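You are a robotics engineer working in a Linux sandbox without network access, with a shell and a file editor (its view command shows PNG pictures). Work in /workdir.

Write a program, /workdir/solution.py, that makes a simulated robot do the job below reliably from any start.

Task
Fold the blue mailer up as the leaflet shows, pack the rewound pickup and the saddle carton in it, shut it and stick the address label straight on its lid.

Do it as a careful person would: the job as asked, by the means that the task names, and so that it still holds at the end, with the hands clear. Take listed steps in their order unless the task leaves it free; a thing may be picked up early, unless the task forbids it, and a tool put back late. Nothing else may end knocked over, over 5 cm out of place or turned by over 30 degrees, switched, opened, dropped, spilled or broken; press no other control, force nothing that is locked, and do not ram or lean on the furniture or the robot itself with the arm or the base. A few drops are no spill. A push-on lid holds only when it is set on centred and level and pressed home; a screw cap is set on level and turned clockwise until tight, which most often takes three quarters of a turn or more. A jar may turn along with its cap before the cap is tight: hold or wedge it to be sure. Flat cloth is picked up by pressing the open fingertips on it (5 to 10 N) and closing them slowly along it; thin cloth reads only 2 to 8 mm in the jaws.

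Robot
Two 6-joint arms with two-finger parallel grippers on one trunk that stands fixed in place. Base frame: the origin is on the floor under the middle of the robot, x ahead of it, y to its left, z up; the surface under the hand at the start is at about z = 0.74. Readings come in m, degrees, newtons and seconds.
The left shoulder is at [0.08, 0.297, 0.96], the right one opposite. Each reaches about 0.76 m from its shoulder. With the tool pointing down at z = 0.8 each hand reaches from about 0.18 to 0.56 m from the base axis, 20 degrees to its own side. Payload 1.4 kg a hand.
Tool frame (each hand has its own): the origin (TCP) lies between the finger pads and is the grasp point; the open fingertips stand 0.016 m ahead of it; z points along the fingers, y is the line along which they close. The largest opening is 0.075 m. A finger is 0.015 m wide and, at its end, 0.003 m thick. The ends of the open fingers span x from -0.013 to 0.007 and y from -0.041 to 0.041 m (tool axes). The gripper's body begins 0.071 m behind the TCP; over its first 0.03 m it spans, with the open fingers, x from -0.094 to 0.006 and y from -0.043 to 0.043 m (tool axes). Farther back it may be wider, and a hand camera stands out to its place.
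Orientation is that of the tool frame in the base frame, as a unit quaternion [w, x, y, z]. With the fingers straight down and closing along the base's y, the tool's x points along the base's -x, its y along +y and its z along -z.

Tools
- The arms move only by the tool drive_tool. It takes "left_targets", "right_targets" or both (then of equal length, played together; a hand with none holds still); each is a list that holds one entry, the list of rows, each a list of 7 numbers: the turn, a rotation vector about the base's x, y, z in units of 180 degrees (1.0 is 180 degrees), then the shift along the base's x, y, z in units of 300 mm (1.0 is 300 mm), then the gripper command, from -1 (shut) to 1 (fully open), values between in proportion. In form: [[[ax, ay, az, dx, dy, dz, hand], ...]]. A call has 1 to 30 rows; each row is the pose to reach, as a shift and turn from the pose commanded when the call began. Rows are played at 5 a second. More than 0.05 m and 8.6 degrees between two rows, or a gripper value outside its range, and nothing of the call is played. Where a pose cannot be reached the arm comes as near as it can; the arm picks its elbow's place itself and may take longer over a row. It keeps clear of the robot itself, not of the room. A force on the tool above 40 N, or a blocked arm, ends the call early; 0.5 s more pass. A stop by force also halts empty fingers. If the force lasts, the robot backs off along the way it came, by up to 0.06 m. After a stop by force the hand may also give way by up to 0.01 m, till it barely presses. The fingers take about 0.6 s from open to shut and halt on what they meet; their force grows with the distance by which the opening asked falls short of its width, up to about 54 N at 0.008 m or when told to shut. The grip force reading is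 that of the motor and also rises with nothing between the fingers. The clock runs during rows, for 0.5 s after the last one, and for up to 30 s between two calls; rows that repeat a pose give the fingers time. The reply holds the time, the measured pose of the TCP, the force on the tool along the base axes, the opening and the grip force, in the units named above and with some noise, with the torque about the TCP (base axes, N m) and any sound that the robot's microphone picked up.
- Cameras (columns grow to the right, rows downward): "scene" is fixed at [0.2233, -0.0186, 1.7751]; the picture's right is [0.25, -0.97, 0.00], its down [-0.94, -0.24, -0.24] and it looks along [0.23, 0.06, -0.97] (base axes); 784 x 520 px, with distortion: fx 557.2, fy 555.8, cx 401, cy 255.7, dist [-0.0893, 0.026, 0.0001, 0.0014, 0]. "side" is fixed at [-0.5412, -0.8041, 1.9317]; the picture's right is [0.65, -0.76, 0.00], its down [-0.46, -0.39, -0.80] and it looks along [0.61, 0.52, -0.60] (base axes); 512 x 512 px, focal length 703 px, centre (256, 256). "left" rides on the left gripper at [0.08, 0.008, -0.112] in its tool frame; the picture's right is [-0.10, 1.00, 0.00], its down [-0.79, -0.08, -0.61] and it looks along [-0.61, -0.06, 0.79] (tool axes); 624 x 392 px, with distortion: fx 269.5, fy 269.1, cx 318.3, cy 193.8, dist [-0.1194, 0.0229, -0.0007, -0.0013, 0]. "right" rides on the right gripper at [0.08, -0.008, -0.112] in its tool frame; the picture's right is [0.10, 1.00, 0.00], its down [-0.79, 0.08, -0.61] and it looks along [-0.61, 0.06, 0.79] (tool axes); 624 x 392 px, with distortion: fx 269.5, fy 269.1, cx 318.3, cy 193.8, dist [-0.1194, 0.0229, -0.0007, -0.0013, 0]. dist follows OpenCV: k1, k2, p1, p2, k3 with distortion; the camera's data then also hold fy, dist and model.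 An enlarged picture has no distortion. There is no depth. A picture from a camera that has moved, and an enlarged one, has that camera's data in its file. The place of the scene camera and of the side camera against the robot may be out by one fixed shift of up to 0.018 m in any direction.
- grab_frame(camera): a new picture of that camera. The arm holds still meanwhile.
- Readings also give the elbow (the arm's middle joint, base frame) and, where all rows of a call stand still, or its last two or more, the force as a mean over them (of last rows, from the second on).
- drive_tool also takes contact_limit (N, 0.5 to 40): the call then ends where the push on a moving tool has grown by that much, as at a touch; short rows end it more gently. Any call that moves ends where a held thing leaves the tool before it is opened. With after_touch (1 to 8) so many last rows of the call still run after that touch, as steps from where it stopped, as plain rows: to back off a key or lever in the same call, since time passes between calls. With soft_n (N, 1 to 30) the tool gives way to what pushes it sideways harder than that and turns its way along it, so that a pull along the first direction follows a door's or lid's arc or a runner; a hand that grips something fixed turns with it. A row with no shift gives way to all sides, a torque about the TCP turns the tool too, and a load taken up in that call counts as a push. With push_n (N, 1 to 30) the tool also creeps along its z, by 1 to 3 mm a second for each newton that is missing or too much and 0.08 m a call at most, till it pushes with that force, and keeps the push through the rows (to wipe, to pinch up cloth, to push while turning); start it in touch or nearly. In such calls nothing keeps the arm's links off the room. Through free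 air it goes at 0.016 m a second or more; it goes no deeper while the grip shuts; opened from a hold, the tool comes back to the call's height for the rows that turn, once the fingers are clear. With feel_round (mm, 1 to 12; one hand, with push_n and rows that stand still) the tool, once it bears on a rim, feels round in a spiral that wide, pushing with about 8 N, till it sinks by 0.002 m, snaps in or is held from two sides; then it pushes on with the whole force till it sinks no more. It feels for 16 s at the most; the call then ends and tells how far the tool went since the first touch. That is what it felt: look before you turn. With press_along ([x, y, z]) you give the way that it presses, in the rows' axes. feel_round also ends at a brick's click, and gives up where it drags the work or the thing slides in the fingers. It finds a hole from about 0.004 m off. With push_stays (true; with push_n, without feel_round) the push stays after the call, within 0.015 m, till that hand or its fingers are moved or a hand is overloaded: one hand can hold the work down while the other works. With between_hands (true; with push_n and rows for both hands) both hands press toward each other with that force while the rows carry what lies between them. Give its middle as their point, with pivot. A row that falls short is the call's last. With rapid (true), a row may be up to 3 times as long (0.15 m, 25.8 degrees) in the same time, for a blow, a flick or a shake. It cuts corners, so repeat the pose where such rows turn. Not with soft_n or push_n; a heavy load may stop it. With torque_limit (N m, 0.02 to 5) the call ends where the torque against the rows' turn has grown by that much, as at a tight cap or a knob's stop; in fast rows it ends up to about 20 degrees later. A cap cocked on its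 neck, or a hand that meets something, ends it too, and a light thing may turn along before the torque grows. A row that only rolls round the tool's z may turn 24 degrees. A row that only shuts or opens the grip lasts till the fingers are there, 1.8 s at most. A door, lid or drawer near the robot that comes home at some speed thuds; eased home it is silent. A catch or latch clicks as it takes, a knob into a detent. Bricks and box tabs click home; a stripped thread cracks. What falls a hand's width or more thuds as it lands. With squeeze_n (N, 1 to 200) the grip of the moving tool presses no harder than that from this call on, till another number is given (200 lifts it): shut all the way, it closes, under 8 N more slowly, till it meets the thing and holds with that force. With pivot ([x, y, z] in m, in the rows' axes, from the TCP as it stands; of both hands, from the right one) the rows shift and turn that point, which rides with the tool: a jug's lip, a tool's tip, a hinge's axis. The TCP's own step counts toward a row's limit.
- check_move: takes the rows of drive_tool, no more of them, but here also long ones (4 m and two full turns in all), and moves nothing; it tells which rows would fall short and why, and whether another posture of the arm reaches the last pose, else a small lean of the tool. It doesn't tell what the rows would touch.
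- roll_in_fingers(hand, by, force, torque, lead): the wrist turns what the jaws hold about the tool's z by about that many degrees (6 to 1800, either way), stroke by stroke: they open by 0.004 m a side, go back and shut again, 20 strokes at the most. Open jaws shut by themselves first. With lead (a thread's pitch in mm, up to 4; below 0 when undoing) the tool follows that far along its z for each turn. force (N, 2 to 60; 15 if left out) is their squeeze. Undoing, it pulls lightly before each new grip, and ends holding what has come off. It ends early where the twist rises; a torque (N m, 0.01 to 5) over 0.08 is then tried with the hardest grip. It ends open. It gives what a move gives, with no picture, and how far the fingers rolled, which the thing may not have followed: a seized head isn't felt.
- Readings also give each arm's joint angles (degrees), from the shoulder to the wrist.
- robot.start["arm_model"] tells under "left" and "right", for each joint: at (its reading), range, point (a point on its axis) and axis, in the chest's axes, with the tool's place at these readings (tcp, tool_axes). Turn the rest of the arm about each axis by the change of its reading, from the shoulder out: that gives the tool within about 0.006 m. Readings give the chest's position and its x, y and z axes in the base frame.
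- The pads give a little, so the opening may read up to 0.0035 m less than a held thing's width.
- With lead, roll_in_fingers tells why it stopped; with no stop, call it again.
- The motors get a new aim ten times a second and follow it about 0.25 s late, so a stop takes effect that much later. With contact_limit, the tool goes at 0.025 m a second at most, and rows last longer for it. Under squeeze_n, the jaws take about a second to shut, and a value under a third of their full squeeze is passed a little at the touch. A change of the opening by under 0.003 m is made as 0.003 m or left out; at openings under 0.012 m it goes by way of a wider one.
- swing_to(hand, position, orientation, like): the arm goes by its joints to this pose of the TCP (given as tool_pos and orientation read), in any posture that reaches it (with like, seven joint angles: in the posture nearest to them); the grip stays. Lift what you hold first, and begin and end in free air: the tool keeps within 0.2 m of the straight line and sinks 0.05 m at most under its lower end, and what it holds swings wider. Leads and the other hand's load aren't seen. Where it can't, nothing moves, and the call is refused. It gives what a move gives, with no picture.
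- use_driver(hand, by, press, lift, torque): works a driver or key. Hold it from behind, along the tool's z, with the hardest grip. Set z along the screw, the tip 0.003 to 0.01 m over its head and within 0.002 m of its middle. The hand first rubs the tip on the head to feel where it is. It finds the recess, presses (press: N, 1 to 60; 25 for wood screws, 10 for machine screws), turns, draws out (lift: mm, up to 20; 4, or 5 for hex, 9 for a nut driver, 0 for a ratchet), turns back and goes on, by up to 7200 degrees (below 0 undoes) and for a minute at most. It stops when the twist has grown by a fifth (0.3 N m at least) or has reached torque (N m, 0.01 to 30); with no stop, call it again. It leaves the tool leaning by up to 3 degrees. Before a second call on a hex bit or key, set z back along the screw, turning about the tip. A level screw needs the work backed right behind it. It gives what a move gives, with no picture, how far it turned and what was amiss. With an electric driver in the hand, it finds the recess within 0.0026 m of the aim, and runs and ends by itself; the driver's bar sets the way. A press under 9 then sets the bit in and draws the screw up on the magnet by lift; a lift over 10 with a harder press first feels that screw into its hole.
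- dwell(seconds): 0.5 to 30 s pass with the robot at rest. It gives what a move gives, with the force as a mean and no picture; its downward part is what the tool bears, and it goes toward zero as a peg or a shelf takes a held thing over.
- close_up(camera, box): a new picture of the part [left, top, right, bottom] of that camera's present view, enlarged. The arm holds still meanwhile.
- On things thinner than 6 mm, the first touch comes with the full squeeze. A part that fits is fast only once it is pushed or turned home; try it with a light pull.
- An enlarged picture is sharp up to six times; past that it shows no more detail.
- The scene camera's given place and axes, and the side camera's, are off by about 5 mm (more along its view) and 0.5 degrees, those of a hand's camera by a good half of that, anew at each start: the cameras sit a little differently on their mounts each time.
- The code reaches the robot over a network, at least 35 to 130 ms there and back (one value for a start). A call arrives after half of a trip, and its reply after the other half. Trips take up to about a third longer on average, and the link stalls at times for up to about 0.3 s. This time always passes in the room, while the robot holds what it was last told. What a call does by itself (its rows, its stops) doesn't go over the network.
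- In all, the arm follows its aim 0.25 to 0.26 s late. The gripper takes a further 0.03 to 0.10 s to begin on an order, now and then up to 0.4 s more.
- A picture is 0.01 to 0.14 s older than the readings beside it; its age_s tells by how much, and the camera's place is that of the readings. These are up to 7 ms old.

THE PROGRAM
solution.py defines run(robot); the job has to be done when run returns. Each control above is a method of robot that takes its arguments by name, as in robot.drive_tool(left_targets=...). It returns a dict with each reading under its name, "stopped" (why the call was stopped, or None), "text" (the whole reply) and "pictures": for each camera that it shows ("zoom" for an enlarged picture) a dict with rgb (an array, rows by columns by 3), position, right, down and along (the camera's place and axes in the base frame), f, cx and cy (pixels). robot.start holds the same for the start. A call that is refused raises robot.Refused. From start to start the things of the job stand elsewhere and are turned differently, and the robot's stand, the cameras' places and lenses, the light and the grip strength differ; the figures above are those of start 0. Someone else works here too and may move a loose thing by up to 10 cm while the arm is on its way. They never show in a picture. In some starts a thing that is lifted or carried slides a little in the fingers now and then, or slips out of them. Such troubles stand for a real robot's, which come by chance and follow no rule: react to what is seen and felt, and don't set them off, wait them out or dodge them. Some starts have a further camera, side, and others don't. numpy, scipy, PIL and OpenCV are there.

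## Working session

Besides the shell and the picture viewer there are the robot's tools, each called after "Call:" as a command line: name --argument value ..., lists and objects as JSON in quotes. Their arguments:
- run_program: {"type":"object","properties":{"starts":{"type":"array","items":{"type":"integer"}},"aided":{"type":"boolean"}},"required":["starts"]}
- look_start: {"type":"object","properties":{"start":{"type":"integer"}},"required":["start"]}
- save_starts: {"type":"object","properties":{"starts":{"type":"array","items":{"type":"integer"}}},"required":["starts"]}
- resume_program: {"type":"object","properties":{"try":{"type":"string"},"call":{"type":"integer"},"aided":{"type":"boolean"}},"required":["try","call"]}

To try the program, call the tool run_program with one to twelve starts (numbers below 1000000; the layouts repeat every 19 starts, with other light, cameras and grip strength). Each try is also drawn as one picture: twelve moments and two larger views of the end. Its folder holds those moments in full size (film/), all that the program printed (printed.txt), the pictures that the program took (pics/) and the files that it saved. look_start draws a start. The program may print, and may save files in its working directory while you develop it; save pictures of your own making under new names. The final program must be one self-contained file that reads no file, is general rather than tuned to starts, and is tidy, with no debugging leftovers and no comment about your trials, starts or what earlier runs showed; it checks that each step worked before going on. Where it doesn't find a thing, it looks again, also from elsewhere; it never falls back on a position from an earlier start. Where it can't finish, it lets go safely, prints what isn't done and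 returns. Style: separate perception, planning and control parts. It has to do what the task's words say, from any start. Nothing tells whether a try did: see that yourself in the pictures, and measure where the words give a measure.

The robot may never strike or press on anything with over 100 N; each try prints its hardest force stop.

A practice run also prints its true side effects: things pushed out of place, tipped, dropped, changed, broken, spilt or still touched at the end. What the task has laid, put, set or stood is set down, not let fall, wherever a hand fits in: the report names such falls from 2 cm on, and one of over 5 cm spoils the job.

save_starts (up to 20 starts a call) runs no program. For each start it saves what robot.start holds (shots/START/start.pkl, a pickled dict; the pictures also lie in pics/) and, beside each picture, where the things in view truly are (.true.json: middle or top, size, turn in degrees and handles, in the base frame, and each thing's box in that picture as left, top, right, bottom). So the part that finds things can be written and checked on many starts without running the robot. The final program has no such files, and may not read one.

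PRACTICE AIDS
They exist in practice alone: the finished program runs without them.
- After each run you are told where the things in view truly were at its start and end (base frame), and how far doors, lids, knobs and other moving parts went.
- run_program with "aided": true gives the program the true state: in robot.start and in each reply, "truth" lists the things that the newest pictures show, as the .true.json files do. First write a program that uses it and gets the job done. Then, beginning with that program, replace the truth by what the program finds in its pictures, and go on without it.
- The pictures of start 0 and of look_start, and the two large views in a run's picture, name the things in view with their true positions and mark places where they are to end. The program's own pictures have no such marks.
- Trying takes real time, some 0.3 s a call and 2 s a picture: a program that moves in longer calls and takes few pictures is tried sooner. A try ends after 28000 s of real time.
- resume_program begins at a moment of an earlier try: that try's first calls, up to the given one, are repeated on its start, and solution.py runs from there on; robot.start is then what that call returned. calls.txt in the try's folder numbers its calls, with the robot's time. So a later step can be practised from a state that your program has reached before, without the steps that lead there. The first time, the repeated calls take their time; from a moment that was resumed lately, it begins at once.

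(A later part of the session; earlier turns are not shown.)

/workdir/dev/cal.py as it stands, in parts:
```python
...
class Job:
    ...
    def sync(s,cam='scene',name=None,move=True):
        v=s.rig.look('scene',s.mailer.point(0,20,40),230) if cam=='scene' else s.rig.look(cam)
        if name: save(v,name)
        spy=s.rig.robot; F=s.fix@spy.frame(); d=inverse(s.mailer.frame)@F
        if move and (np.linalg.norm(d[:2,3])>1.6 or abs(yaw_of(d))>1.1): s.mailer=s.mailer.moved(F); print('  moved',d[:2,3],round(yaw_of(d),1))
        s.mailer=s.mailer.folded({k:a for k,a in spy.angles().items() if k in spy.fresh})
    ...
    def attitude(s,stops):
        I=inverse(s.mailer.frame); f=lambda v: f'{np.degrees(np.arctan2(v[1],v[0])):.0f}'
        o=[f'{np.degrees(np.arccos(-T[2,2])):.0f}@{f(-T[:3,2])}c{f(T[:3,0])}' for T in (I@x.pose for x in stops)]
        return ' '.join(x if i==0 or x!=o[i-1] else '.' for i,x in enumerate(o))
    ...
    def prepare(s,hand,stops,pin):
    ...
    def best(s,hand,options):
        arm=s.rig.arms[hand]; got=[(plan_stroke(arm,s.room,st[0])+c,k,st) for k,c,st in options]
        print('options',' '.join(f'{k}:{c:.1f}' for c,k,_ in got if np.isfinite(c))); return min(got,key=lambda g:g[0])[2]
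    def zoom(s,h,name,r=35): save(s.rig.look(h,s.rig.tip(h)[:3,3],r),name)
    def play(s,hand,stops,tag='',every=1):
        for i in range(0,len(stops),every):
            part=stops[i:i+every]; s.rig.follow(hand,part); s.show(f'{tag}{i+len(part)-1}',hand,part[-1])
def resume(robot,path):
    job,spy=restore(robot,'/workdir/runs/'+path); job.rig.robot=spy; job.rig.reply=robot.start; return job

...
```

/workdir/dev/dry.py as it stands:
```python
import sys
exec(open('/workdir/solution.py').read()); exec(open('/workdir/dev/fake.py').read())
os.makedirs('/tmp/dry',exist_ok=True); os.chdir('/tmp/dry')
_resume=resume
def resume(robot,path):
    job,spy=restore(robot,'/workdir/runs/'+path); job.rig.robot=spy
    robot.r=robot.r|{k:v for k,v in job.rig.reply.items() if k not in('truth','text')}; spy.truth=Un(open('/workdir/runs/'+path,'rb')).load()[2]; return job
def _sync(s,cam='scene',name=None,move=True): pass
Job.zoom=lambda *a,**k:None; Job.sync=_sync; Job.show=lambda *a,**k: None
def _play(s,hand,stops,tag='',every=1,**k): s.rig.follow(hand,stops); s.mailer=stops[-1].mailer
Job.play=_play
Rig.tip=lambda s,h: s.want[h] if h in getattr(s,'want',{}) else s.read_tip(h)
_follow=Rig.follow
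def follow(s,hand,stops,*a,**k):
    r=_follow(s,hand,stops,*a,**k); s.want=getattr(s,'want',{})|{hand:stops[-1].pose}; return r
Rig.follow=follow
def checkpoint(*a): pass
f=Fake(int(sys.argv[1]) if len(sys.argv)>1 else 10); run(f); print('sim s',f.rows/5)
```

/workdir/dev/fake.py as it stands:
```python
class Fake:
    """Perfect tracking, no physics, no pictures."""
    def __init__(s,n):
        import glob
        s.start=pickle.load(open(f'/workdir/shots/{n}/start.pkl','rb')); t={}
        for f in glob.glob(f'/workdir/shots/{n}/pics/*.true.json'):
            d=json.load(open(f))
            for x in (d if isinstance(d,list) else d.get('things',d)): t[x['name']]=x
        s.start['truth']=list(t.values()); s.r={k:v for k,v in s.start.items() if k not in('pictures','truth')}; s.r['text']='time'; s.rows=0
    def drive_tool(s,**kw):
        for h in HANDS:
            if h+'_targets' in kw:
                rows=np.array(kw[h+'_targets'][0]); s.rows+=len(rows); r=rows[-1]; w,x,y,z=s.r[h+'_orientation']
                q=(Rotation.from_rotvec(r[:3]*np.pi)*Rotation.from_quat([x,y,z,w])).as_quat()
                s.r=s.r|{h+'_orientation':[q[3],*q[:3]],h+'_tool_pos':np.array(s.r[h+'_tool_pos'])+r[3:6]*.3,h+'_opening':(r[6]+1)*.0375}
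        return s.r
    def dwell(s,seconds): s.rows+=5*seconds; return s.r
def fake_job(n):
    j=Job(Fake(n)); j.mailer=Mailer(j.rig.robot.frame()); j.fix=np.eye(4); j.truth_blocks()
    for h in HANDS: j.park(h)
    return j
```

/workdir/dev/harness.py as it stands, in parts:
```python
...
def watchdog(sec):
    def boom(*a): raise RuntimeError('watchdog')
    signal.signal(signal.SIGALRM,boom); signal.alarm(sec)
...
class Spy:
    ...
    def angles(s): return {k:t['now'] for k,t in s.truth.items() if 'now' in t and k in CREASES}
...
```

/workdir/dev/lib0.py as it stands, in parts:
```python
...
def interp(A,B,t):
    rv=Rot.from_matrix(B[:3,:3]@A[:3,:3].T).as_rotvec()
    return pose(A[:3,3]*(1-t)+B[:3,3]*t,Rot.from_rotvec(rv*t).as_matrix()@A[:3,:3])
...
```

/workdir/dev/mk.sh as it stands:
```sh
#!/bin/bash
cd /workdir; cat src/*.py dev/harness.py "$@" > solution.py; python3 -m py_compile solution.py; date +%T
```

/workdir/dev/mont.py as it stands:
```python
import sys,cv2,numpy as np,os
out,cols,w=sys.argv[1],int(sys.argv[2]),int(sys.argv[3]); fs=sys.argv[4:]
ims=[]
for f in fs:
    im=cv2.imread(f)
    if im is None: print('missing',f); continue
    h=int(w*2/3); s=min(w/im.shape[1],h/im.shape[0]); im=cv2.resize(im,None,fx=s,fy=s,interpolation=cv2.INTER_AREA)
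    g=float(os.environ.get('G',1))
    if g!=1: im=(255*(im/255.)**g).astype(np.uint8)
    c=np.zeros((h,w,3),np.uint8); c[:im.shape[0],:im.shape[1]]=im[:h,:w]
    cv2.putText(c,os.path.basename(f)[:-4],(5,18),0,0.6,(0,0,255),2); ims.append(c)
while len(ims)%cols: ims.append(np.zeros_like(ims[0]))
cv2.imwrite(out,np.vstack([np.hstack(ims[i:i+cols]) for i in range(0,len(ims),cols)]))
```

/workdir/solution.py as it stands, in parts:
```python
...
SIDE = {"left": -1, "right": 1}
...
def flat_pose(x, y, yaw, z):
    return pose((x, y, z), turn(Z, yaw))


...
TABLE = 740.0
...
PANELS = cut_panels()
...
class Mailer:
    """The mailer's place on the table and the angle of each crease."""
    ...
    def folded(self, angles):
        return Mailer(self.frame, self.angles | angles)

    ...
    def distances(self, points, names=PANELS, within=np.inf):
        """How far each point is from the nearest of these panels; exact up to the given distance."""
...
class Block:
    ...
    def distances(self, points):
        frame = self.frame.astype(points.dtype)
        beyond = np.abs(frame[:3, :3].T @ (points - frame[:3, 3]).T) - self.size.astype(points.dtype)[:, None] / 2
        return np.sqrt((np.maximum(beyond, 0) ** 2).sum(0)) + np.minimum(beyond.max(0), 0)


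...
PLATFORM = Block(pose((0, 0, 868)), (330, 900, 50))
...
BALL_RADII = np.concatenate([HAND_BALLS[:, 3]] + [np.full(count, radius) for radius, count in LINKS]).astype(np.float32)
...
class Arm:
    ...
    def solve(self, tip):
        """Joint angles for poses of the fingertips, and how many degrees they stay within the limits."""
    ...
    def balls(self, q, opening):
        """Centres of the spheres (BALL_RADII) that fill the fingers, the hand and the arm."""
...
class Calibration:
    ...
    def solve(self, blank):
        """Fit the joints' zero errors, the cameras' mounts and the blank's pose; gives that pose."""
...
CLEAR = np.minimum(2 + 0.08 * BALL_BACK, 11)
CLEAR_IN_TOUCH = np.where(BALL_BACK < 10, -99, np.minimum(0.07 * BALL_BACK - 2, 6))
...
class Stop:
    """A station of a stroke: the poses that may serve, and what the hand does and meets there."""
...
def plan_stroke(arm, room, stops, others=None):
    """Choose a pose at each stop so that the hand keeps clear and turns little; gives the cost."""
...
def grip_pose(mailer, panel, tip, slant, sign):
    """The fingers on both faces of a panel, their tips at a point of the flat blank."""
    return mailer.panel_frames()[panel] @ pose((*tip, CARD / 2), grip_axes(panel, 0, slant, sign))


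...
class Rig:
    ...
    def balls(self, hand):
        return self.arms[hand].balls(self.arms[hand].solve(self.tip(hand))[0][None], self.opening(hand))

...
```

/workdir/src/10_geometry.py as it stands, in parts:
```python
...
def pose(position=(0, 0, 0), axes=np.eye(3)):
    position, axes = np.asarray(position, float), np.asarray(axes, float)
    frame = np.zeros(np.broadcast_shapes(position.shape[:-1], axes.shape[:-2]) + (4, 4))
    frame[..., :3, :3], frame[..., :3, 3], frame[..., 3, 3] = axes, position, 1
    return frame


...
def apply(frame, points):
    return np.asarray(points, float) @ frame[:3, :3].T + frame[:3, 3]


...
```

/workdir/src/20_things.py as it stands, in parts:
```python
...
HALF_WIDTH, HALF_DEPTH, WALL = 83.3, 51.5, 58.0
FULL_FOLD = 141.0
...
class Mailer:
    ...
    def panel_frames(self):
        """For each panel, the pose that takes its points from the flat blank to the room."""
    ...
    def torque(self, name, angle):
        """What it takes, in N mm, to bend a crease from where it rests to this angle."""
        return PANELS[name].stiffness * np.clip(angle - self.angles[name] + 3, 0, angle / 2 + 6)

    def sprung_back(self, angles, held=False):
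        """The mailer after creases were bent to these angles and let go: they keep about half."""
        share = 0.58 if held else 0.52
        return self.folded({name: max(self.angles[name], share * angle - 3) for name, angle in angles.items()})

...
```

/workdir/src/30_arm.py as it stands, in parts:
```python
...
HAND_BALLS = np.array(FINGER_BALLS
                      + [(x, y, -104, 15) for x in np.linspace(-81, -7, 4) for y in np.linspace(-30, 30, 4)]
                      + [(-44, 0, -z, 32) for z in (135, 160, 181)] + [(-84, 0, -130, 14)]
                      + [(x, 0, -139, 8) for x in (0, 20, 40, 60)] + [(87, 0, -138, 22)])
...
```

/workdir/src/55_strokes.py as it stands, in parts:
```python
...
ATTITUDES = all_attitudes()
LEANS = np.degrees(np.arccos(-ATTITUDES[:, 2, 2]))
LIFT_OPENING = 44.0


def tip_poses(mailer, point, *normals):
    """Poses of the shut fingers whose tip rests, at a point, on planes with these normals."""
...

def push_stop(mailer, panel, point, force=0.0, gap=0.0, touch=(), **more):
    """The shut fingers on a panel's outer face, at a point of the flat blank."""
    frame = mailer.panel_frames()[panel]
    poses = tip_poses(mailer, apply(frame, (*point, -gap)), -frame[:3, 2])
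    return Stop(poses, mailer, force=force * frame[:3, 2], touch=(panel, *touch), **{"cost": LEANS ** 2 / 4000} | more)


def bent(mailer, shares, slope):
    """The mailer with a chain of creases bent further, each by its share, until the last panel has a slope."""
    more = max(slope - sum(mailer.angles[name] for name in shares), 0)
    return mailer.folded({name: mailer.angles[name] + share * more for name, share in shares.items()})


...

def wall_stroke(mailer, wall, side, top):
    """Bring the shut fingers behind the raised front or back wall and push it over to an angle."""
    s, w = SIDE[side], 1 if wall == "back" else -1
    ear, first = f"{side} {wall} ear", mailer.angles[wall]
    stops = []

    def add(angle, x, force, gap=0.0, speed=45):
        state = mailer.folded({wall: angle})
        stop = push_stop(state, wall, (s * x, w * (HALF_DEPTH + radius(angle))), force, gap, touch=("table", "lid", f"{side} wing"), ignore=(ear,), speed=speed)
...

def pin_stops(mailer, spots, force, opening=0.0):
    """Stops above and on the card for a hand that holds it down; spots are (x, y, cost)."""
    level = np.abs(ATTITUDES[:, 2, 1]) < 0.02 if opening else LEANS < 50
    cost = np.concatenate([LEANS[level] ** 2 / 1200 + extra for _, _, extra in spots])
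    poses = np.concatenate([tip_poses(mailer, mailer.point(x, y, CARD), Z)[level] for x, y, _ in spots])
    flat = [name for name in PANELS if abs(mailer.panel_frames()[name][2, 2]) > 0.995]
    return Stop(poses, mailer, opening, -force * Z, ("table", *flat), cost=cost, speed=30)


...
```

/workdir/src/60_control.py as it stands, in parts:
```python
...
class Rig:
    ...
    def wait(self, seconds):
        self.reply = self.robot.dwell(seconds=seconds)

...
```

Call:
resume_program --try "025_start10" --call 62 --aided true

```text
start 10: the program ran to its end; ended at 209 s after 40 calls; force stops 0; side effects: ret box right side is still touched; picture: runs/026_start10/film.png
truly, at the start (base frame, m): blue mailer middle [0.341, -0.142, 0.741], turned -83.0 degrees; rewound pickup middle [0.349, 0.169, 0.748], turned 118.0 degrees; blue mailer inside top [0.345, -0.142, 0.743], turned -83.0 degrees; saddle carton middle [0.472, 0.221, 0.748], turned 7.0 degrees; address label middle [0.416, -0.404, 0.815], turned -108.0 degrees; blue mailer right wall top middle [0.358, -0.286, 0.741], turned to -0.0 degrees (shut 90.0, open 0.0); blue mailer right inner wall middle [0.362, -0.317, 0.741], turned to -0.0 degrees (shut 90.0, open 0.0); blue mailer right outer wall middle [0.355, -0.254, 0.741], turned to -0.0 degrees (shut 90.0, open 0.0); blue mailer right back ear middle [0.432, -0.234, 0.741], turned to 0.0 degrees (shut 90.0, open 0.0); blue mailer right front ear middle [0.275, -0.253, 0.741], turned to -0.0 degrees (shut 90.0, open 0.0); label feeder middle [0.457, -0.417, 0.777], turned -108.0 degrees; blue mailer left inner wall middle [0.32, 0.033, 0.741], turned to -0.0 degrees (shut 90.0, open 0.0); blue mailer left wall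 top middle [0.324, 0.002, 0.741], turned to -0.0 degrees (shut 90.0, open 0.0); blue mailer right lid wing middle [0.511, -0.216, 0.741], turned to 0.0 degrees (shut 90.0, open 0.0); blue mailer back wall middle [0.421, -0.133, 0.741], turned to -0.0 degrees (shut 90.0, open 0.0); blue mailer front wall middle [0.262, -0.152, 0.741], turned to 0.0 degrees (shut 90.0, open 0.0)
truly, at the end (base frame, m): blue mailer middle [0.333, -0.158, 0.742], turned -87.0 degrees; rewound pickup middle [0.349, 0.169, 0.748], turned 118.0 degrees; blue mailer inside top [0.337, -0.158, 0.743], turned -87.0 degrees; saddle carton middle [0.472, 0.221, 0.748], turned 7.0 degrees; address label middle [0.416, -0.404, 0.815], turned -108.0 degrees; blue mailer right outer wall middle [0.339, -0.271, 0.741], turned to 0.1 degrees (shut 90.0, open 0.0); blue mailer right wall top middle [0.34, -0.303, 0.742], turned to 2.0 degrees (shut 90.0, open 0.0); blue mailer right inner wall middle [0.342, -0.334, 0.743], turned to -0.0 degrees (shut 90.0, open 0.0); blue mailer left lid wing middle [0.466, -0.061, 0.809], turned to 29.2 degrees (shut 90.0, open 0.0); blue mailer right front ear middle [0.259, -0.264, 0.742], turned to 1.4 degrees (shut 90.0, open 0.0); blue mailer left back ear middle [0.393, -0.065, 0.774], turned to 63.8 degrees (shut 90.0, open 0.0); blue mailer right back ear middle [0.413, -0.257, 0.756], turned to 0.5 degrees (shut 90.0, open 0.0); blue mailer left wall top middle [0.326, -0.013, 0.742], turned to -0.0 degrees (shut 90.0, open 0.0); blue mailer left inner wall middle [0.325, 0.018, 0.742], turned to -0.0 degrees (shut 90.0, open 0.0); blue mailer left outer wall middle [0.328, -0.046, 0.742], turned to -0.5 degrees (shut 90.0, open 0.0); blue mailer front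 wall middle [0.253, -0.162, 0.742], turned to 0.3 degrees (shut 90.0, open 0.0)
truly, parts that move: blue mailer right wall top turns from 90 (shut) to 0 (open) degrees: -0 at the start, -0 to 4.4 on the way, 2 at the end; blue mailer right inner wall turns from 90 (shut) to 0 (open) degrees: -0 at the start, -0 to -0 on the way, -0 at the end; blue mailer right outer wall turns from 90 (shut) to 0 (open) degrees: -0 at the start, -0.1 to 6.2 on the way, 0.1 at the end; blue mailer right back ear turns from 90 (shut) to 0 (open) degrees: 0 at the start, 0 to 2 on the way, 0.5 at the end; blue mailer right front ear turns from 90 (shut) to 0 (open) degrees: -0 at the start, -0 to 4.8 on the way, 1.4 at the end; blue mailer left inner wall turns from 90 (shut) to 0 (open) degrees: -0 at the start, -0 to -0 on the way, -0 at the end; blue mailer left wall top turns from 90 (shut) to 0 (open) degrees: -0 at the start, -0 to -0 on the way, -0 at the end; blue mailer right lid wing turns from 90 (shut) to 0 (open) degrees: 0 at the start, 0 to 0 on the way, 0 at the end
2.3 60@150c-116 . 72@160c-111 . 60@150c-116 . . . . . 72@150c-118 60@150c-116 . | pin 0.5 [ 0.  -5.   3.8] 24@-90c-0
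[66] pin   r[-1 -11  1] e[-1. -5.6 -2.6] F[0.4 -2.4 18.6] M[1 0]y-1t0 
[69] wall0  l[-107  94  10] e[-2.1 0.2 -0. ] F[-1. -2.5 1.1] M[1 0]y-1t0 
[70] wall1  l[-76 89 17] e[-1.6 1.4 -5.9] F[2.1 6.7 -4.1] M[1 0]y-1t0 
[71] wall2  l[-75 83 24] e[-4. -0.1 -6.4] F[-0.8 2.8 -1.6] M[1 0]y-1t0 back=43
[72] wall3  l[-76 77 33] e[-10.2  0.2 -7. ] F[-6.6 -7.9 -0.7] M[3 1]y-3t0 back=55 lbe=41 lw=2
[73] wall4  l[-70 73 36] e[-15.3  5.7 -11.4] F[-5.7 5.1 -1.4] M[5 0]y-4t0 back=58 lbe=59 lw=4
[74] wall5  l[-64 61 38] e[-20.  6.4 -12.1] F[-7.1 5.8 0.8] M[9 -1]y-6t0 back=61 lbe=77 lw=6
[75] wall6  l[-51 33 36] e[-11.4 -12.6 -13.8] F[-2.2 3.3 0. ] M[12 -1]y-7t0 back=51 lid=3 lbe=110 lw=50
[78] out1  l[-63 72 40] e[-2.9 -0.9 -3.6] F[-1. -2.1 0.2] M[12 -1]y-8t0 back=38 lid=-1 lbe=82 lw=36
[79] out3  l[-72 95 29] e[-1.2 1.8 2.5] F[-2.1 -4.  0.6] M[12 -1]y-8t0 back=32 lid=-1 lbe=64 lw=28
[80] out4  l[-142  93  25] e[0.4 -0.7 -1.6] F[1.9 7.2 -2.9] M[12 -1]y-8t0 back=32 lbe=64 lw=28
  moved [11.9 -1.5] -8.0
CHECKPOINT half call 81
plan 0.3s cost 1.6 60@160c-111 . . . . . 48@165c-110 . . . . . . . . | pin 1.6 [115.    0.    5.4] 36@-50c-154
[85] pin   r[116 -7  1] e[1. -7.2 -4.9] F[-1.1 -1.1 24.7] M[0 0]y-0t0 
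[88] wall0  l[-106  93  12] e[-0.9 0.1 2.2] F[-0.2 -2.6 0.7] M[0 0]y-0t0 
[89] wall1  l[-77 86 18] e[-3.3 -2.1 -4.6] F[-1.4 -0.2 -1.5] M[0 0]y-0t0 lid=-1
[90] wall2  l[-74 80 28] e[-2.9 -3.9 -2.8] F[0.6 9.4 -4.8] M[0 0]y-0t5 ro=5 rbe=2 rfe=4 lid=-1
[91] wall3  l[-76 73 30] e[-10.  -3.6 -9.8] F[-2.5 4.6 -2.7] M[0 0]y-0t5 ro=5 rbe=2 rfe=5 lbe=66
[92] wall4  l[-74 69 31] e[-19.  2.1 -16.2] F[-5.2 6.2 -2.1] M[0 0]y-0t5 ro=5 rfe=4 back=40 lbe=74
[93] wall5  l[-71 64 28] e[-27.3  8.3 -21.7] F[-5.1 7.5 -1.9] M[0 0]y1t7 rt=2 ro=5 rfe=5 back=41 lbe=67 lw=47
[94] wall6  l[-72 46 20] e[-31.9  3.5 -29.3] F[-7.4 6.8 -0.1] M[2 -5]y3t7 ro=5 rfe=5 back=40 lw=50
[95] wall7  l[-72 43 17] e[-32.  11.5 -28.4] F[-7.2 7.4 0.4] M[3 -7]y3t6 ro=5 rfe=5 back=41 lw=51
[96] wall8  l[-71 33  6] e[-31. 15. -31.] F[-6.4 7.  1.6] M[3 -11]y5t4 ro=4 rfe=4 back=45 lw=53
[99] out1  l[-68 41 25] e[-27.7 -10. -25. ] F[-7.4 -4.4 -1.3] M[5 -9]y4t10 rt=4 ro=6 back=43 lw=42
[100] out3  l[-61 80 38] e[-4.5 -2.4 -6.1] F[-3. -4.9 -0.3] M[5 -8]y4t7 back=40 lid=0 lw=49
[101] out4  l[-142  82  40] e[0.5 -0.4 -3.3] F[1.6 1.6 -0.9] M[4 -8]y4t0 ro=0 rfe=1 lw=29
  moved [ 4.1 -7.9] 4.0
CHECKPOINT back call 102
```

```bash
cd /workdir/runs/026_start10 && G=0.7 python3 ../../dev/mont.py /tmp/m.png 3 520 a.jpg b.jpg c.jpg
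```

```text
(no output)
```

View /tmp/m.png

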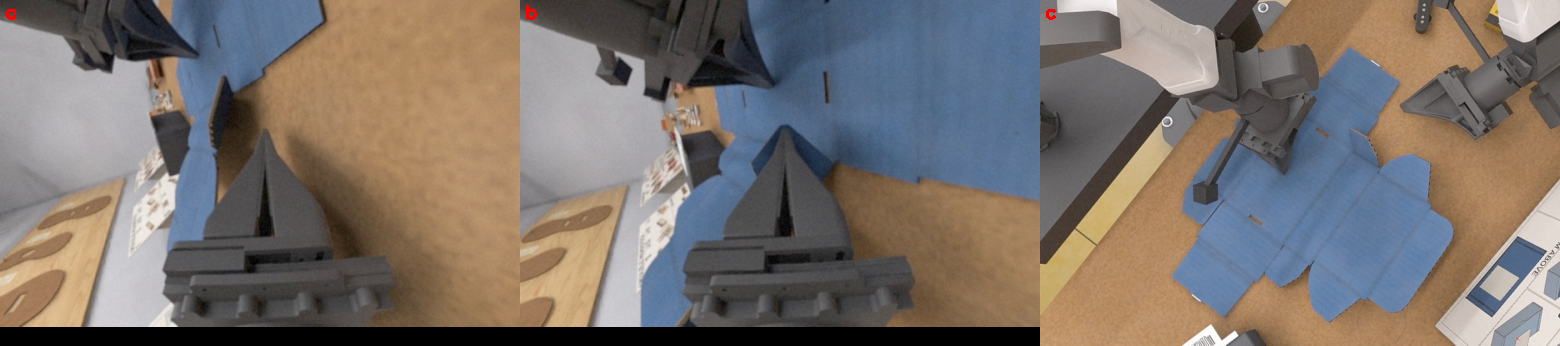

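```bash
cd /workdir
cat > dev/a6.py <<'EOF'
import sys
exec(open('/workdir/solution.py').read()); exec(open('/workdir/dev/fake.py').read())
j=fake_job(10); j.room.blocks={}
def stroke(m,wall,panel,tip,slant,sign,first,top,bends):
    stops=[]
    for angle in np.linspace(first,top,int((top-first)/12)+2):
        lim=90 if angle<94 or 'wing' in panel else np.degrees(np.arcsin(min(1,3.5*np.tan(np.radians(180-angle))/43.5)))+4
        b=bends[bends<=lim]
        stops.append(Stop([grip_pose(m.folded({wall:angle,panel:x}),panel,tip,slant,sign) for x in b],m.folded({wall:angle}),0,touch=('table',wall),ignore=(panel,),cost=b**2/2500))
    return stops
for (x,y,yaw) in ((341,-142,-83),(340,0,-90),(300,0,-90),(380,0,-90),(340,100,-90),(340,0,-65),(340,0,-115)):
  m=Mailer(flat_pose(x,y,yaw,TABLE)); print('==',x,y,yaw)
  for h in ('left',):
    s=SIDE[h]; arm=j.rig.arms[h]
    for name,panel,tips,bends,ranges in (('ear',f'{h} back ear',((97,78),(112,85)),np.arange(0,51,10),((32,100),(32,115),(53,141))),('wing',f'{h} wing',((100,160),(105,172)),np.arange(0,31,10),((32,100),(32,141),(53,141)))):
      for first,top in ranges:
        got=[(plan_stroke(arm,j.room,stroke(m,'back',panel,(s*t[0],t[1]),al*s,sg,first,top,bends)),t[0],al,sg) for t in tips for al in (-15,0,15,25,35,45,55,65,75,90) for sg in (1,-1)]
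        print(name,first,top,[(round(c,1),*r) for c,*r in sorted(got)[:5] if np.isfinite(c)])
EOF
time python3 dev/a6.py
```

```text
== 341 -142 -83
ear 32 100 []
ear 32 115 []
ear 53 141 []
wing 32 100 [(0.5, 100, 15, -1), (0.5, 105, 15, -1), (0.6, 100, 35, -1), (0.6, 100, 25, -1), (0.6, 105, 25, -1)]
wing 32 141 []
wing 53 141 []
== 340 0 -90
ear 32 100 [(3.1, 97, 45, 1)]
ear 32 115 []
ear 53 141 []
wing 32 100 [(0.6, 100, 25, -1), (0.6, 105, 25, -1), (0.7, 105, 15, -1), (0.7, 100, 15, -1), (1.0, 100, 35, -1)]
wing 32 141 []
wing 53 141 []
== 300 0 -90
ear 32 100 [(1.0, 112, 45, 1), (4.1, 97, 55, 1)]
ear 32 115 [(1.0, 112, 45, 1), (4.1, 97, 55, 1)]
ear 53 141 []
wing 32 100 [(0.6, 100, 25, -1), (0.6, 105, 25, -1), (0.6, 100, 35, -1), (0.6, 105, 35, -1), (0.7, 100, 15, -1)]
wing 32 141 []
wing 53 141 []
== 380 0 -90
ear 32 100 []
ear 32 115 []
ear 53 141 [(0.7, 112, 55, 1)]
wing 32 100 [(0.7, 100, 15, -1), (0.7, 105, 15, -1), (0.7, 100, 25, -1)]
wing 32 141 []
wing 53 141 [(0.7, 105, 35, 1), (0.8, 100, 35, 1), (0.8, 100, 25, 1), (1.6, 100, 45, -1), (1.7, 100, 45, 1)]
== 340 100 -90
ear 32 100 [(2.3, 97, 45, 1)]
ear 32 115 []
ear 53 141 [(0.6, 112, 55, 1)]
wing 32 100 [(0.7, 100, 25, -1), (0.8, 105, 25, -1), (1.0, 100, 15, -1), (1.0, 105, 15, -1)]
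wing 32 141 []
wing 53 141 []
== 340 0 -65
ear 32 100 []
ear 32 115 []
ear 53 141 []
wing 32 100 [(0.5, 100, 45, -1), (0.5, 105, 45, -1), (0.5, 105, 35, -1), (0.5, 100, 35, -1), (0.7, 105, 55, -1)]
wing 32 141 []
wing 53 141 []
== 340 0 -115
ear 32 100 []
ear 32 115 []
ear 53 141 []
wing 32 100 []
wing 32 141 []
wing 53 141 []
real	0m21.828s
user	0m21.827s
sys	0m0.083s
```

```bash
cd /workdir && cat > dev/a7.py <<'EOF'
import sys
exec(open('/workdir/solution.py').read()); exec(open('/workdir/dev/fake.py').read())
j=fake_job(10); j.room.blocks={}
def reason(arm,m,wall,panel,tip,slant,sign,angle,bend):
    T=grip_pose(m.folded({wall:angle,panel:bend}),panel,tip,slant,sign); q,js=arm.solve(T)
    if js<4:
        d=np.degrees(np.minimum(q-arm.limits[:,0],arm.limits[:,1]-q)); return f'j{d.argmin()}' if d.min()<4 else 'js'
    c=arm.balls(q[None],0)[0]; mm=m.folded({wall:angle})
    parts={n.split()[-1][:2]:mm.distances(c,[n])-BALL_RADII-(CLEAR_IN_TOUCH if n==wall else CLEAR) for n in PANELS if n!=panel}
    parts['pl']=PLATFORM.distances(c)-BALL_RADII-14; parts['ta']=c[:,2]-BALL_RADII-TABLE-CLEAR_IN_TOUCH
    for n in PANELS:
        if n!=panel:
            k=n.split()[-1][:2]; parts[k]=np.minimum(parts[k],mm.distances(c,[n])-BALL_RADII-(CLEAR_IN_TOUCH if n==wall else CLEAR))
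    k=min(parts,key=lambda k:parts[k].min()); return '..' if parts[k].min()>-2 else k
h='left'; s=-1; arm=j.rig.arms[h]
for wall,w in (('back',1),('front',-1)):
 for (x,y,yaw) in ((340,0,-90),(380,60,-90),(340,30,-70),(360,30,-110)):
  m=Mailer(flat_pose(x,y,yaw,TABLE)); print('==',wall,x,y,yaw,'angles 20..140 ; bend 0 | 25')
  for sg in (1,-1):
    for al in (25,35,45,55,65):
        print(f'{sg:2d} {al}',' | '.join(' '.join(reason(arm,m,wall,f'{h} {wall} ear',(s*112,w*85),al*s*w,sg,a,b) for a in (20,30,40,50,60,70,80,90,100,110,120,130,141)) for b in (0,25)))
EOF
time python3 dev/a7.py
```

```text
== back 340 0 -90 angles 20..140 ; bend 0 | 25
 1 25 j3 j3 ta ta ta ta ta ta ta ta ta ta ta | j5 j5 j5 j5 j5 j5 j5 j5 j5 j5 j3 j3 j3
 1 35 j3 j3 ta ta ta ta ta ta ta ta ta ta ta | j5 j5 j5 j5 j5 j5 j5 j5 j5 j5 j3 j3 j3
 1 45 j3 j3 j3 .. .. .. .. .. .. .. .. .. ta | j5 j5 j5 j5 j5 j5 j5 j5 j5 j5 j5 j3 j3
 1 55 j3 j3 j3 .. .. .. .. .. .. .. .. .. j3 | j3 j5 j5 j5 j5 j5 j5 j5 j5 j5 j5 j3 j3
 1 65 j3 j3 j3 j3 tu tu tu tu tu tu tu tu j3 | j3 j3 j5 j5 j5 j5 j5 j5 j5 j5 j5 j5 j3
-1 25 j3 j3 j3 ta ta ta ta ta ta ta ta ta j3 | .. .. .. .. .. .. .. ta ta j3 j3 j3 j3
-1 35 j3 j3 j3 wi wi wi wi wi wi wi wi wi j3 | j3 wi wi wi wi wi wi wi wi ta j3 j3 j3
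-1 45 j3 j3 j3 wi wi wi wi wi wi wi wi wi j3 | j3 j3 wi wi wi wi wi wi wi wi pl j3 j3
-1 55 j3 j3 j3 j3 wi wi wi wi wi wi wi wi j3 | j3 j3 wi wi wi wi wi wi wi wi wi j3 j3
-1 65 j3 j3 j3 j3 wi wi wi wi wi wi wi wi pl | j3 j3 j3 wi wi wi wi wi wi wi wi wi j3
== back 380 60 -90 angles 20..140 ; bend 0 | 25
 1 25 j3 j3 j3 j3 ta ta ta ta ta ta ta ta ta | j5 j5 j5 j5 j5 j5 j5 j5 j5 j5 j5 j3 j3
 1 35 j3 j3 j3 j3 ta ta ta ta ta ta ta ta ta | j5 j5 j5 j5 j5 j5 j5 j5 j5 j5 j5 j3 j3
 1 45 j3 j3 j3 j3 .. .. .. .. .. .. .. .. ta | j3 j5 j5 j5 j5 j5 j5 j5 j5 j5 j5 j3 j3
 1 55 j3 j3 j3 j3 .. .. .. .. .. .. .. .. .. | j3 j3 j5 j5 j5 j5 j5 j5 j5 j5 j5 j3 j3
 1 65 j3 j3 j3 j3 tu tu tu tu tu tu tu tu tu | j3 j3 j3 j5 j5 j5 j5 j5 j5 j5 j5 j5 j3
-1 25 j3 j3 j3 j3 ta ta ta ta ta ta ta ta ta | j3 .. .. .. .. .. .. ta ta ta j3 j3 j3
-1 35 j3 j3 j3 j3 wi wi wi wi wi wi wi wi wi | j3 j3 wi wi wi wi wi wi wi ta j3 j3 j3
-1 45 j3 j3 j3 j3 wi wi wi wi wi wi wi wi wi | j3 j3 j3 wi wi wi wi wi wi wi wi j3 j3
-1 55 j3 j3 j3 j3 j3 wi wi wi wi wi wi wi wi | j3 j3 j3 wi wi wi wi wi wi wi wi j3 j3
-1 65 j3 j3 j3 j3 j3 wi wi wi wi wi wi wi wi | j3 j3 j3 j3 wi wi wi wi wi wi wi wi j3
== back 340 30 -70 angles 20..140 ; bend 0 | 25
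 1 25 js ta ta j5 j5 j5 j5 j5 j5 j5 j3 j3 j3 | j5 j5 j5 j5 j5 j5 j5 j5 j3 j3 j3 j3 j3
 1 35 ta ta ta ta ta j5 j5 j5 j5 j5 j3 j3 j3 | j5 j5 j5 j5 j5 j5 j5 j5 j5 j3 j3 j3 j3
 1 45 j3 ta ta .. .. .. j5 j5 j5 j5 j5 j3 j3 | j5 j5 j5 j5 j5 j5 j5 j5 j5 j5 j3 j3 j3
 1 55 j3 ta .. .. .. .. j5 j5 j5 j5 j5 j3 j3 | j5 j5 j5 j5 j5 j5 j5 j5 j5 j5 j5 j3 j3
 1 65 j3 j3 tu tu tu j5 j5 j5 j5 j5 j5 j5 j3 | j5 j5 j5 j5 j5 j5 j5 j5 j5 j5 j5 j5 j5
-1 25 js js ta ta ta ta ta ta ta ta j3 j3 j3 | .. .. .. .. .. .. .. j3 j3 j3 j3 j3 j3
-1 35 j3 ta wi wi wi wi wi wi wi wi j2 j3 j3 | wi wi wi wi wi wi wi wi j2 j3 j3 j3 j3
-1 45 j3 wi wi wi wi wi wi wi wi wi wi j3 j3 | wi wi wi wi wi wi wi wi wi wi j3 j3 j3
-1 55 j3 j3 wi wi wi wi wi wi wi wi wi pl j3 | j3 wi wi wi wi wi wi wi wi wi wi j3 j3
-1 65 j3 j3 wi wi wi wi wi wi wi wi wi wi pl | j3 j3 wi wi wi wi wi wi wi wi wi pl pl
== back 360 30 -110 angles 20..140 ; bend 0 | 25
 1 25 j3 j3 j3 j3 j3 j3 j3 ta ta ta ta ta js | j3 j3 .. .. in in in ta ta ta js j5 j3
 1 35 j3 j3 j3 j3 j3 j3 ta ta ta ta ta ta ta | j3 j3 j3 .. .. .. .. in ta ta ta ta j3
 1 45 j3 j3 j3 j3 j3 j3 .. .. .. .. .. .. ta | j3 j3 j3 .. .. .. .. .. in in ta ta j3
 1 55 j3 j3 j3 j3 j3 j3 .. .. .. .. .. .. .. | j3 j3 j3 j3 .. .. .. .. .. .. in ta j3
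 1 65 j3 j3 j3 j3 j3 j3 tu tu tu tu tu tu tu | j3 j3 j3 j3 tu tu tu tu tu tu tu in j3
-1 25 j3 j3 j3 j3 j3 j3 j3 j5 j5 j5 j5 j5 j5 | j3 j3 j3 .. .. .. .. ta ta ta ta j3 j3
-1 35 j3 j3 j3 j3 j3 j3 wi wi wi wi j5 j5 j5 | j3 j3 j3 wi wi wi wi wi wi ta ta ta j3
-1 45 j3 j3 j3 j3 j3 j3 wi wi wi wi wi wi wi | j3 j3 j3 j3 wi wi wi wi wi wi wi ta j3
-1 55 j3 j3 j3 j3 j3 j3 wi wi wi wi wi wi wi | j3 j3 j3 j3 wi wi wi wi wi wi wi wi j3
-1 65 j3 j3 j3 j3 j3 j3 wi wi wi wi wi wi wi | j3 j3 j3 j3 j3 wi wi wi wi wi wi wi j3
== front 340 0 -90 angles 20..140 ; bend 0 | 25
 1 25 j3 j3 j3 j3 j3 ta ta ta ta ta ta ta ta | j3 j2 pl .. .. j5 j5 j5 j5 j5 j5 j3 j3
 1 35 j1 j3 j3 j3 j2 .. .. .. .. .. .. .. .. | j3 j2 j2 pl .. .. .. .. .. j5 j5 j3 j3
 1 45 j3 j3 j3 j3 j2 .. .. .. .. .. .. .. .. | j3 j3 j2 pl .. .. .. .. .. .. ta j3 j3
 1 55 j3 j3 j3 j2 j2 .. .. .. .. .. .. .. .. | j3 j2 j2 pl pl .. .. .. .. .. .. j3 j3
 1 65 j3 j3 j2 pl pl .. .. .. .. .. .. .. j3 | j3 j2 pl pl pl .. .. .. .. .. .. j3 j3
-1 25 j3 j3 j3 j3 ta ta ta ta ta ta ta ta ta | pl pl pl .. in in in ta ta ta j3 j3 j3
-1 35 j3 j3 j3 j3 pl ta ta ta ta ta ta ta ta | j3 pl pl .. .. .. .. in ta ta ta j3 j3
-1 45 j3 j3 j3 j3 pl .. .. .. .. .. .. .. ta | j3 j2 pl pl .. .. .. .. in in ta j3 j3
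-1 55 j3 j3 j3 j3 j2 .. .. .. .. .. .. .. .. | j3 j2 j2 pl .. .. .. .. .. .. in ta j3
-1 65 j3 j3 j3 j2 j2 .. .. .. .. .. .. .. .. | j3 j3 j2 pl .. .. .. .. .. .. .. in j3
== front 380 60 -90 angles 20..140 ; bend 0 | 25
 1 25 j3 j3 pl ta ta ta ta ta ta ta ta ta j3 | j5 j5 j5 j5 j5 j5 j5 j5 j5 j5 j3 j3 j3
 1 35 j3 j3 j3 j2 .. .. .. .. .. .. .. .. j3 | j3 j5 j5 j5 j5 j5 j5 j5 j5 j5 j3 j3 j3
 1 45 j3 j3 j3 j2 .. .. .. .. .. .. .. .. j3 | j3 j2 j2 .. .. .. .. j5 j5 j5 j3 j3 j3
 1 55 j3 j3 j3 j2 .. .. .. .. .. .. .. .. j3 | j3 j3 j2 .. .. .. .. .. .. .. j3 j3 j3
 1 65 j3 j3 j3 j2 .. .. .. .. .. .. .. .. j3 | j3 j3 j2 .. .. .. .. .. .. .. .. j3 j3
-1 25 j3 js ta ta ta ta ta ta ta ta ta ta ta | pl .. .. .. in in in ta ta j3 j3 j3 j3
-1 35 j3 j3 ta ta ta ta ta ta ta ta ta ta ta | pl pl .. .. .. .. .. in ta ta j3 j3 j3
-1 45 j3 j3 pl pl .. .. .. .. .. .. .. .. ta | pl pl .. .. .. .. .. .. in in j3 j3 j3
-1 55 j3 j3 j3 pl .. .. .. .. .. .. .. .. j3 | j3 j2 pl .. .. .. .. .. .. .. in j3 j3
-1 65 j3 j3 j3 j2 .. .. .. .. .. .. .. .. j3 | j3 j2 pl .. .. .. .. .. .. .. .. j3 j3
== front 340 30 -70 angles 20..140 ; bend 0 | 25
 1 25 j3 j1 j1 j3 j3 j3 j3 j2 j2 ta ta ta js | j3 j3 j3 j2 j2 .. .. ta ta ta js j5 j5
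 1 35 j3 j3 j3 j3 j3 j2 j2 j2 .. .. .. .. .. | j3 j3 j2 j2 j2 pl .. .. .. ta ta ta j5
 1 45 j3 j3 j3 j2 j2 j2 j2 .. .. .. .. .. .. | j2 j2 j2 j2 pl pl .. .. .. .. ta ta ta
 1 55 pl pl pl j2 pl pl pl .. .. .. .. .. .. | pl pl pl pl pl pl .. .. .. .. .. ta ta
 1 65 pl pl pl pl pl pl pl .. .. .. .. .. .. | pl pl pl pl pl pl .. .. .. .. .. .. ta
-1 25 j1 j1 j1 j3 j3 j3 j3 j5 j5 j5 j5 j5 j5 | j3 j3 j2 pl in in in ta ta ta ta ta j3
-1 35 j1 j1 j1 j1 j3 j3 j3 j5 j5 j5 j5 j5 j5 | j3 j3 j3 j2 pl .. .. in ta ta ta ta ta
-1 45 j1 j1 j1 j3 j3 j3 j5 j5 j5 j5 j5 j5 ta | j3 j3 j2 j2 j2 .. .. .. in in ta ta ta
-1 55 j3 j3 j3 j3 j5 j5 j5 j5 j5 j5 j5 j5 .. | j3 j3 j2 j2 j2 .. .. .. .. .. in ta ta
-1 65 j5 j5 j5 j5 j5 j5 j5 j5 j5 j5 j5 j5 .. | j5 j5 j5 j5 j5 .. .. .. .. .. .. in ta
== front 360 30 -110 angles 20..140 ; bend 0 | 25
 1 25 j5 j5 j5 j5 j5 j5 j5 j5 j5 j5 j3 j3 j3 | j5 j5 j5 j5 j5 j5 j5 j5 j5 j3 j3 j3 j3
 1 35 j5 j5 j5 j5 j5 j5 j5 j5 .. .. j3 j3 j3 | j5 j5 j5 j5 j5 j5 j5 j5 j5 j3 j3 j3 j3
 1 45 j3 pl .. .. .. .. .. .. .. .. .. j3 j3 | j5 j5 j5 j5 j5 j5 j5 j5 j5 j5 j3 j3 j3
 1 55 j3 j3 j2 .. .. .. .. .. .. .. .. j3 j3 | j3 j5 j5 j5 j5 j5 j5 j5 j5 j5 j3 j3 j3
 1 65 j3 j3 j2 .. .. .. .. .. .. .. .. j3 j3 | j3 j3 j5 j5 j5 j5 j5 j5 j5 j5 j3 j3 j3
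-1 25 js js ta ta ta ta ta ta ta ta j3 j3 j3 | .. .. .. .. in in j3 j3 j3 j3 j3 j3 j3
-1 35 js ta ta ta ta ta ta ta ta ta ta j3 j3 | .. .. .. .. .. .. .. j3 j3 j3 j3 j3 j3
-1 45 ta ta ta .. .. .. .. .. .. .. .. j3 j3 | .. .. .. .. .. .. .. .. j3 j3 j3 j3 j3
-1 55 j3 ta .. .. .. .. .. .. .. .. .. j3 j3 | pl .. .. .. .. .. .. .. .. j3 j3 j3 j3
-1 65 j3 j3 .. .. .. .. .. .. .. .. .. j3 j3 | pl pl .. .. .. .. .. .. .. .. j3 j3 j3
real	0m3.575s
user	0m3.628s
sys	0m0.121s
```

```bash
cd /workdir && python3 - <<'EOF'
import re
p='src/55_strokes.py'; s=open(p).read()
old=s[s.index('def push_stop('):s.index('def bent(')]
new='''def push_stop(mailer, panel, point, force=0.0, gap=0.0, drag=0.0, touch=(), **more):
    """The shut fingers on a panel's outer face with their tip over a point of the flat blank.

    Where the fingers lean past the panel's edge, their flank bears on that edge instead."""
    frame, outline = mailer.panel_frames()[panel], PANELS[panel]
    balls = SHUT_FINGERS @ np.swapaxes(frame[:3, :3].T @ mailer.frame[:3, :3] @ ATTITUDES, 1, 2)
    beside = np.maximum(((balls[..., :2] + point) @ outline.normals.T - outline.limits).max(-1), 0)
    reach = np.sqrt(np.maximum(SHUT_RADII ** 2 - beside ** 2, 0))
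    depth = np.where((reach > 0) | (SHUT_RADII < 1.6), balls[..., 2] + reach, -np.inf).max(1)
    places = apply(frame, np.c_[np.tile(point, (len(depth), 1)), -gap - depth])
    push = frame[:3, :3] @ (force * (Z - drag * outline.outward))
    stop = Stop(pose(places, mailer.frame[:3, :3] @ ATTITUDES), mailer, force=push, touch=(panel, *touch), **more)
    stop.cost += LEANS ** 2 / 4000 + np.maximum(depth - 6, 0) ** 2 / 60
    return stop


'''
s=s.replace(old,new)
s=s.replace('LIFT_OPENING = 44.0\n','LIFT_OPENING = 44.0\nSHUT_FINGERS, SHUT_RADII = np.split(HAND_BALLS[HAND_BALLS[:, 2] > -50], [3], 1)\nSHUT_RADII = SHUT_RADII[:, 0]\n')
old=s[s.index('def wall_stroke('):s.index('def pin_stops(')]
new='''def wall_stroke(mailer, wall, side, top, inward):
    """Bring the shut fingers in from the side behind the raised front or back wall and push it over to an angle."""
    s, w = SIDE[side], 1 if wall == "back" else -1
    ear, first = f"{side} {wall} ear", mailer.angles[wall]
    stops = []

    def add(angle, x, force=0.0, gap=0.0, speed=45):
        radius = np.interp(angle, (90, 141), (47, 41))
        state = mailer.folded({wall: angle, ear: mailer.angles[ear] * np.clip((125 - angle) / 25, 0, 1)})
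        stops.append(push_stop(state, wall, (s * x, w * (HALF_DEPTH + radius)), force / radius, gap, 0.4 * (angle > 80),
                               touch=("table", "lid", ear), speed=speed))

    for x, gap in ((140, 4), (105, 7), (82, 8), (inward, 6)):
        add(first, x, gap=gap)
    for angle in (*np.arange(first, top - 5, 12), top):
        add(angle, inward, mailer.torque(wall, angle) + 60 * (angle == FULL_FOLD))
    peak = len(stops)
    rest = mailer.sprung_back({wall: top}, held=True).angles[wall]
    for angle in np.linspace(top, rest, 4)[1:]:
        add(angle, inward, speed=70)
    for x in (inward, 85, 140):
        add(rest, x, gap=12, speed=70)
    return stops, peak


'''
s=s.replace(old,new); open(p,'w').write(s)
EOF
cat > dev/e17.py <<'EOF'
def run(robot):
    watchdog(900)
    j=resume(robot,'025_start10/ck_raised.pkl'); rig=j.rig; spy=rig.robot
    j.sync(); h='left'; s=SIDE[h]
    pin=pin_stops(j.mailer,[(-s*x,y,abs(x+10)/30+abs(y+5)/30) for x in (-10,10,30) for y in (-25,-5)],24)
    st,peak=j.best(h,[(x,(x-55)/10,wall_stroke(j.mailer,'back',h,105,x)) for x in (55,60,65)])
    j.prepare(h,st,pin); j.sync(h); j.play(h,st[1:4],'in'); j.zoom(h,'a',60); j.play(h,st[4:peak],'wall'); j.sync(h,'b',move=False); j.rig.wait(10); j.play(h,st[peak:],'out',3); j.sync('scene','c')
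    checkpoint(j,j.rig,'half')
    pin=pin_stops(j.mailer,[(-s*x,y,abs(x-110)/20+abs(y)/30) for x in (100,115,130) for y in (0,)],24,70)
    st,peak=j.best(h,[(x,(x-20)/20,wall_stroke(j.mailer,'back',h,141,x)) for x in (20,35,50,60)])
    j.prepare(h,st,pin); j.sync(h); j.play(h,st[1:4],'in',3); j.zoom(h,'d',60); j.play(h,st[4:peak],'wall'); j.sync(h,'e',move=False); j.rig.wait(15); j.play(h,st[peak:],'out',3); j.sync('scene','f')
    checkpoint(j,j.rig,'back')
EOF
sed -i 's/^def _play(s,hand,stops,tag=.*/def _play(s,hand,stops,tag="",every=1,**k): s.rig.follow(hand,stops); s.mailer=stops[-1].mailer/' dev/dry.py
dev/mk.sh dev/cal.py dev/e17.py && timeout 300 python3 dev/dry.py | grep -v '^\[' | cut -c1-250
```

```text
21:24:02
options 
stop 3: n 2160 joints ok 577 (best 65) room ok 0 (best -7.8) left back ear:-6(back 60) left wing:-8(back 60) table:-4(back 12)
stop 4: n 2160 joints ok 580 (best 66) room ok 0 (best -9.9) back:-1(back 36) left back ear:-8(back 60) left wing:-10(back 60)
stop 5: n 2160 joints ok 586 (best 69) room ok 0 (best -5.7) back:-1(back 36) left back ear:-6(back 60) left outer:-1(back 104) left wing:-2(back 60) table:-4(back 104)
stop 6: n 2160 joints ok 600 (best 71) room ok 0 (best -3.6) back:-1(back 36) left back ear:-2(back 47) left wing:-4(back 47)
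stop 13: n 2160 joints ok 602 (best 71) room ok 0 (best -3.5) left wing:-3(back 104)
dies at 3
2 5 ['60@-170c-74:2.3', '72@-170c-83:3.1', '72@180c-90:8.1', '48@-165c-54:8.2', '48@180c-56:8.9', '72@-110c-14:inf', '72@-110c-4:inf', '72@-110c14:inf']
3 0 ['0@-180c180:inf', '0@-180c-158:inf', '0@-180c-135:inf', '0@-180c-112:inf', '0@-180c-90:inf', '0@-180c-68:inf', '0@-180c-45:inf', '0@-180c-23:inf']Traceback (most recent call last):
  File "/workdir/dev/dry.py", line 18, in <module>
    f=Fake(int(sys.argv[1]) if len(sys.argv)>1 else 10); run(f); print('sim s',f.rows/5)
                                                         ~~~^^^
  File "<string>", line 1195, in run
  File "<string>", line 1151, in prepare
Trouble: no stroke
```

```bash
cd /workdir && python3 - <<'EOF'
p='src/55_strokes.py'; s=open(p).read()
old=s[s.index('def push_stop('):s.index('def bent(')]
new='''def push_stop(mailer, panel, point, force=0.0, gap=0.0, drag=0.0, finger=0, opening=0.0, touch=(), **more):
    """One finger (1 or -1), or both shut (0), on a panel's outer face, the tip over a point of the flat blank.

    Where the finger leans past the panel's edge, its flank bears on that edge instead."""
    frame, outline, axes = mailer.panel_frames()[panel], PANELS[panel], mailer.frame[:3, :3] @ ATTITUDES
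    centres, radii = np.split(TIP_BALLS[finger * TIP_BALLS[:, 1] >= 0], [3], 1)
    balls = centres @ np.swapaxes(frame[:3, :3].T @ axes, 1, 2)
    beside = np.maximum(((balls[..., :2] + point) @ outline.normals.T - outline.limits).max(-1), 0)
    reach = np.sqrt(np.maximum(radii.T ** 2 - beside ** 2, 0))
    depth = np.where((reach > 0) | (radii.T < 1.6), balls[..., 2] + reach, -np.inf).max(1)
    places = apply(frame, np.c_[np.tile(point, (len(depth), 1)), -gap - depth]) - finger * opening / 2 * axes[:, :, 1]
    push = frame[:3, :3] @ (force * (Z - drag * outline.outward))
    stop = Stop(pose(places, axes), mailer, opening, push, (panel, *touch), **more)
    stop.cost += LEANS ** 2 / 4000 + np.maximum(depth - 6, 0) ** 2 / 60
    return stop


'''
s=s.replace(old,new)
s=s.replace('SHUT_FINGERS, SHUT_RADII = np.split(HAND_BALLS[HAND_BALLS[:, 2] > -50], [3], 1)\nSHUT_RADII = SHUT_RADII[:, 0]\n','TIP_BALLS = HAND_BALLS[HAND_BALLS[:, 2] > -50]\n')
s=s.replace('def wall_stroke(mailer, wall, side, top, inward):','def wall_stroke(mailer, wall, side, top, inward, finger=0, opening=0.0):')
s=s.replace('''0.4 * (angle > 80),
                               touch''','''0.4 * (angle > 80),
                               finger, opening, touch''')
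open(p,'w').write(s)
EOF
cat > dev/a8.py <<'EOF'
import sys
exec(open('/workdir/solution.py').read()); exec(open('/workdir/dev/fake.py').read())
j=fake_job(10); j.room.blocks={}
h='left'; arm=j.rig.arms[h]
for (x,y,yaw) in ((341,-142,-83),(340,0,-90),(300,0,-90),(340,100,-90),(340,0,-65),(340,0,-115)):
  print('==',x,y,yaw)
  for first,top in ((32,105),(55,141)):
    m=Mailer(flat_pose(x,y,yaw,TABLE)).folded({'back':first,'left back ear':27}); j.mailer=m
    got=[]
    for inw in (60,) if first<40 else (60,40):
      for f,o in ((0,0),(1,30),(-1,30),(1,55),(-1,55)):
        st,pk=wall_stroke(m,'back',h,top,inw,f,o); c=plan_stroke(arm,j.room,st); got.append((c,inw,f,o,st))
    got.sort(key=lambda g:g[0]); print(first,top,[(round(c,1),*r) for c,*r,_ in got if np.isfinite(c)]); 
    if np.isfinite(got[0][0]): print('     ',j.attitude(got[0][-1]))
EOF
dev/mk.sh dev/cal.py dev/e17.py; time python3 dev/a8.py
```

```text
21:24:35
== 341 -142 -83
32 105 []
55 141 [(2.3, 60, 0, 0)]
      48@-165c-70 . 60@-160c-69 72@-160c-69 72@-170c-76 72@160c-104 60@150c-104 48@150c-99 . . . . . . . 36@150c-95 . .
== 340 0 -90
32 105 []
55 141 [(2.4, 60, 0, 0), (2.8, 60, -1, 55)]
      48@-165c-70 . 60@-160c-69 72@-160c-69 72@-170c-76 72@160c-104 48@150c-99 . . . . . . . . 36@150c-95 . .
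== 300 0 -90
32 105 []
55 141 [(2.3, 60, 0, 0)]
      48@-165c-70 . 60@-160c-69 72@-160c-69 72@-170c-76 72@160c-104 60@150c-104 48@150c-99 36@130c-96 . . . . . . . . .
== 340 100 -90
32 105 []
55 141 [(2.2, 60, -1, 55), (3.6, 60, -1, 30)]
      60@170c61 60@160c57 . . . 60@160c41 60@150c19 48@150c-19 36@150c-48 24@120c-68 24@90c-90 . . 24@120c-92 . . . .
== 340 0 -65
32 105 []
55 141 [(0.7, 40, 0, 0), (0.9, 60, 0, 0), (1.0, 60, -1, 30), (1.0, 40, -1, 30), (1.1, 60, 1, 30), (1.4, 60, 1, 55), (1.5, 40, 1, 30)]
      48@120c-101 . . . . . . . 36@130c-96 . . . . . . . . .
== 340 0 -115
32 105 []
55 141 []
real	0m24.223s
user	0m41.579s
sys	0m0.651s
```

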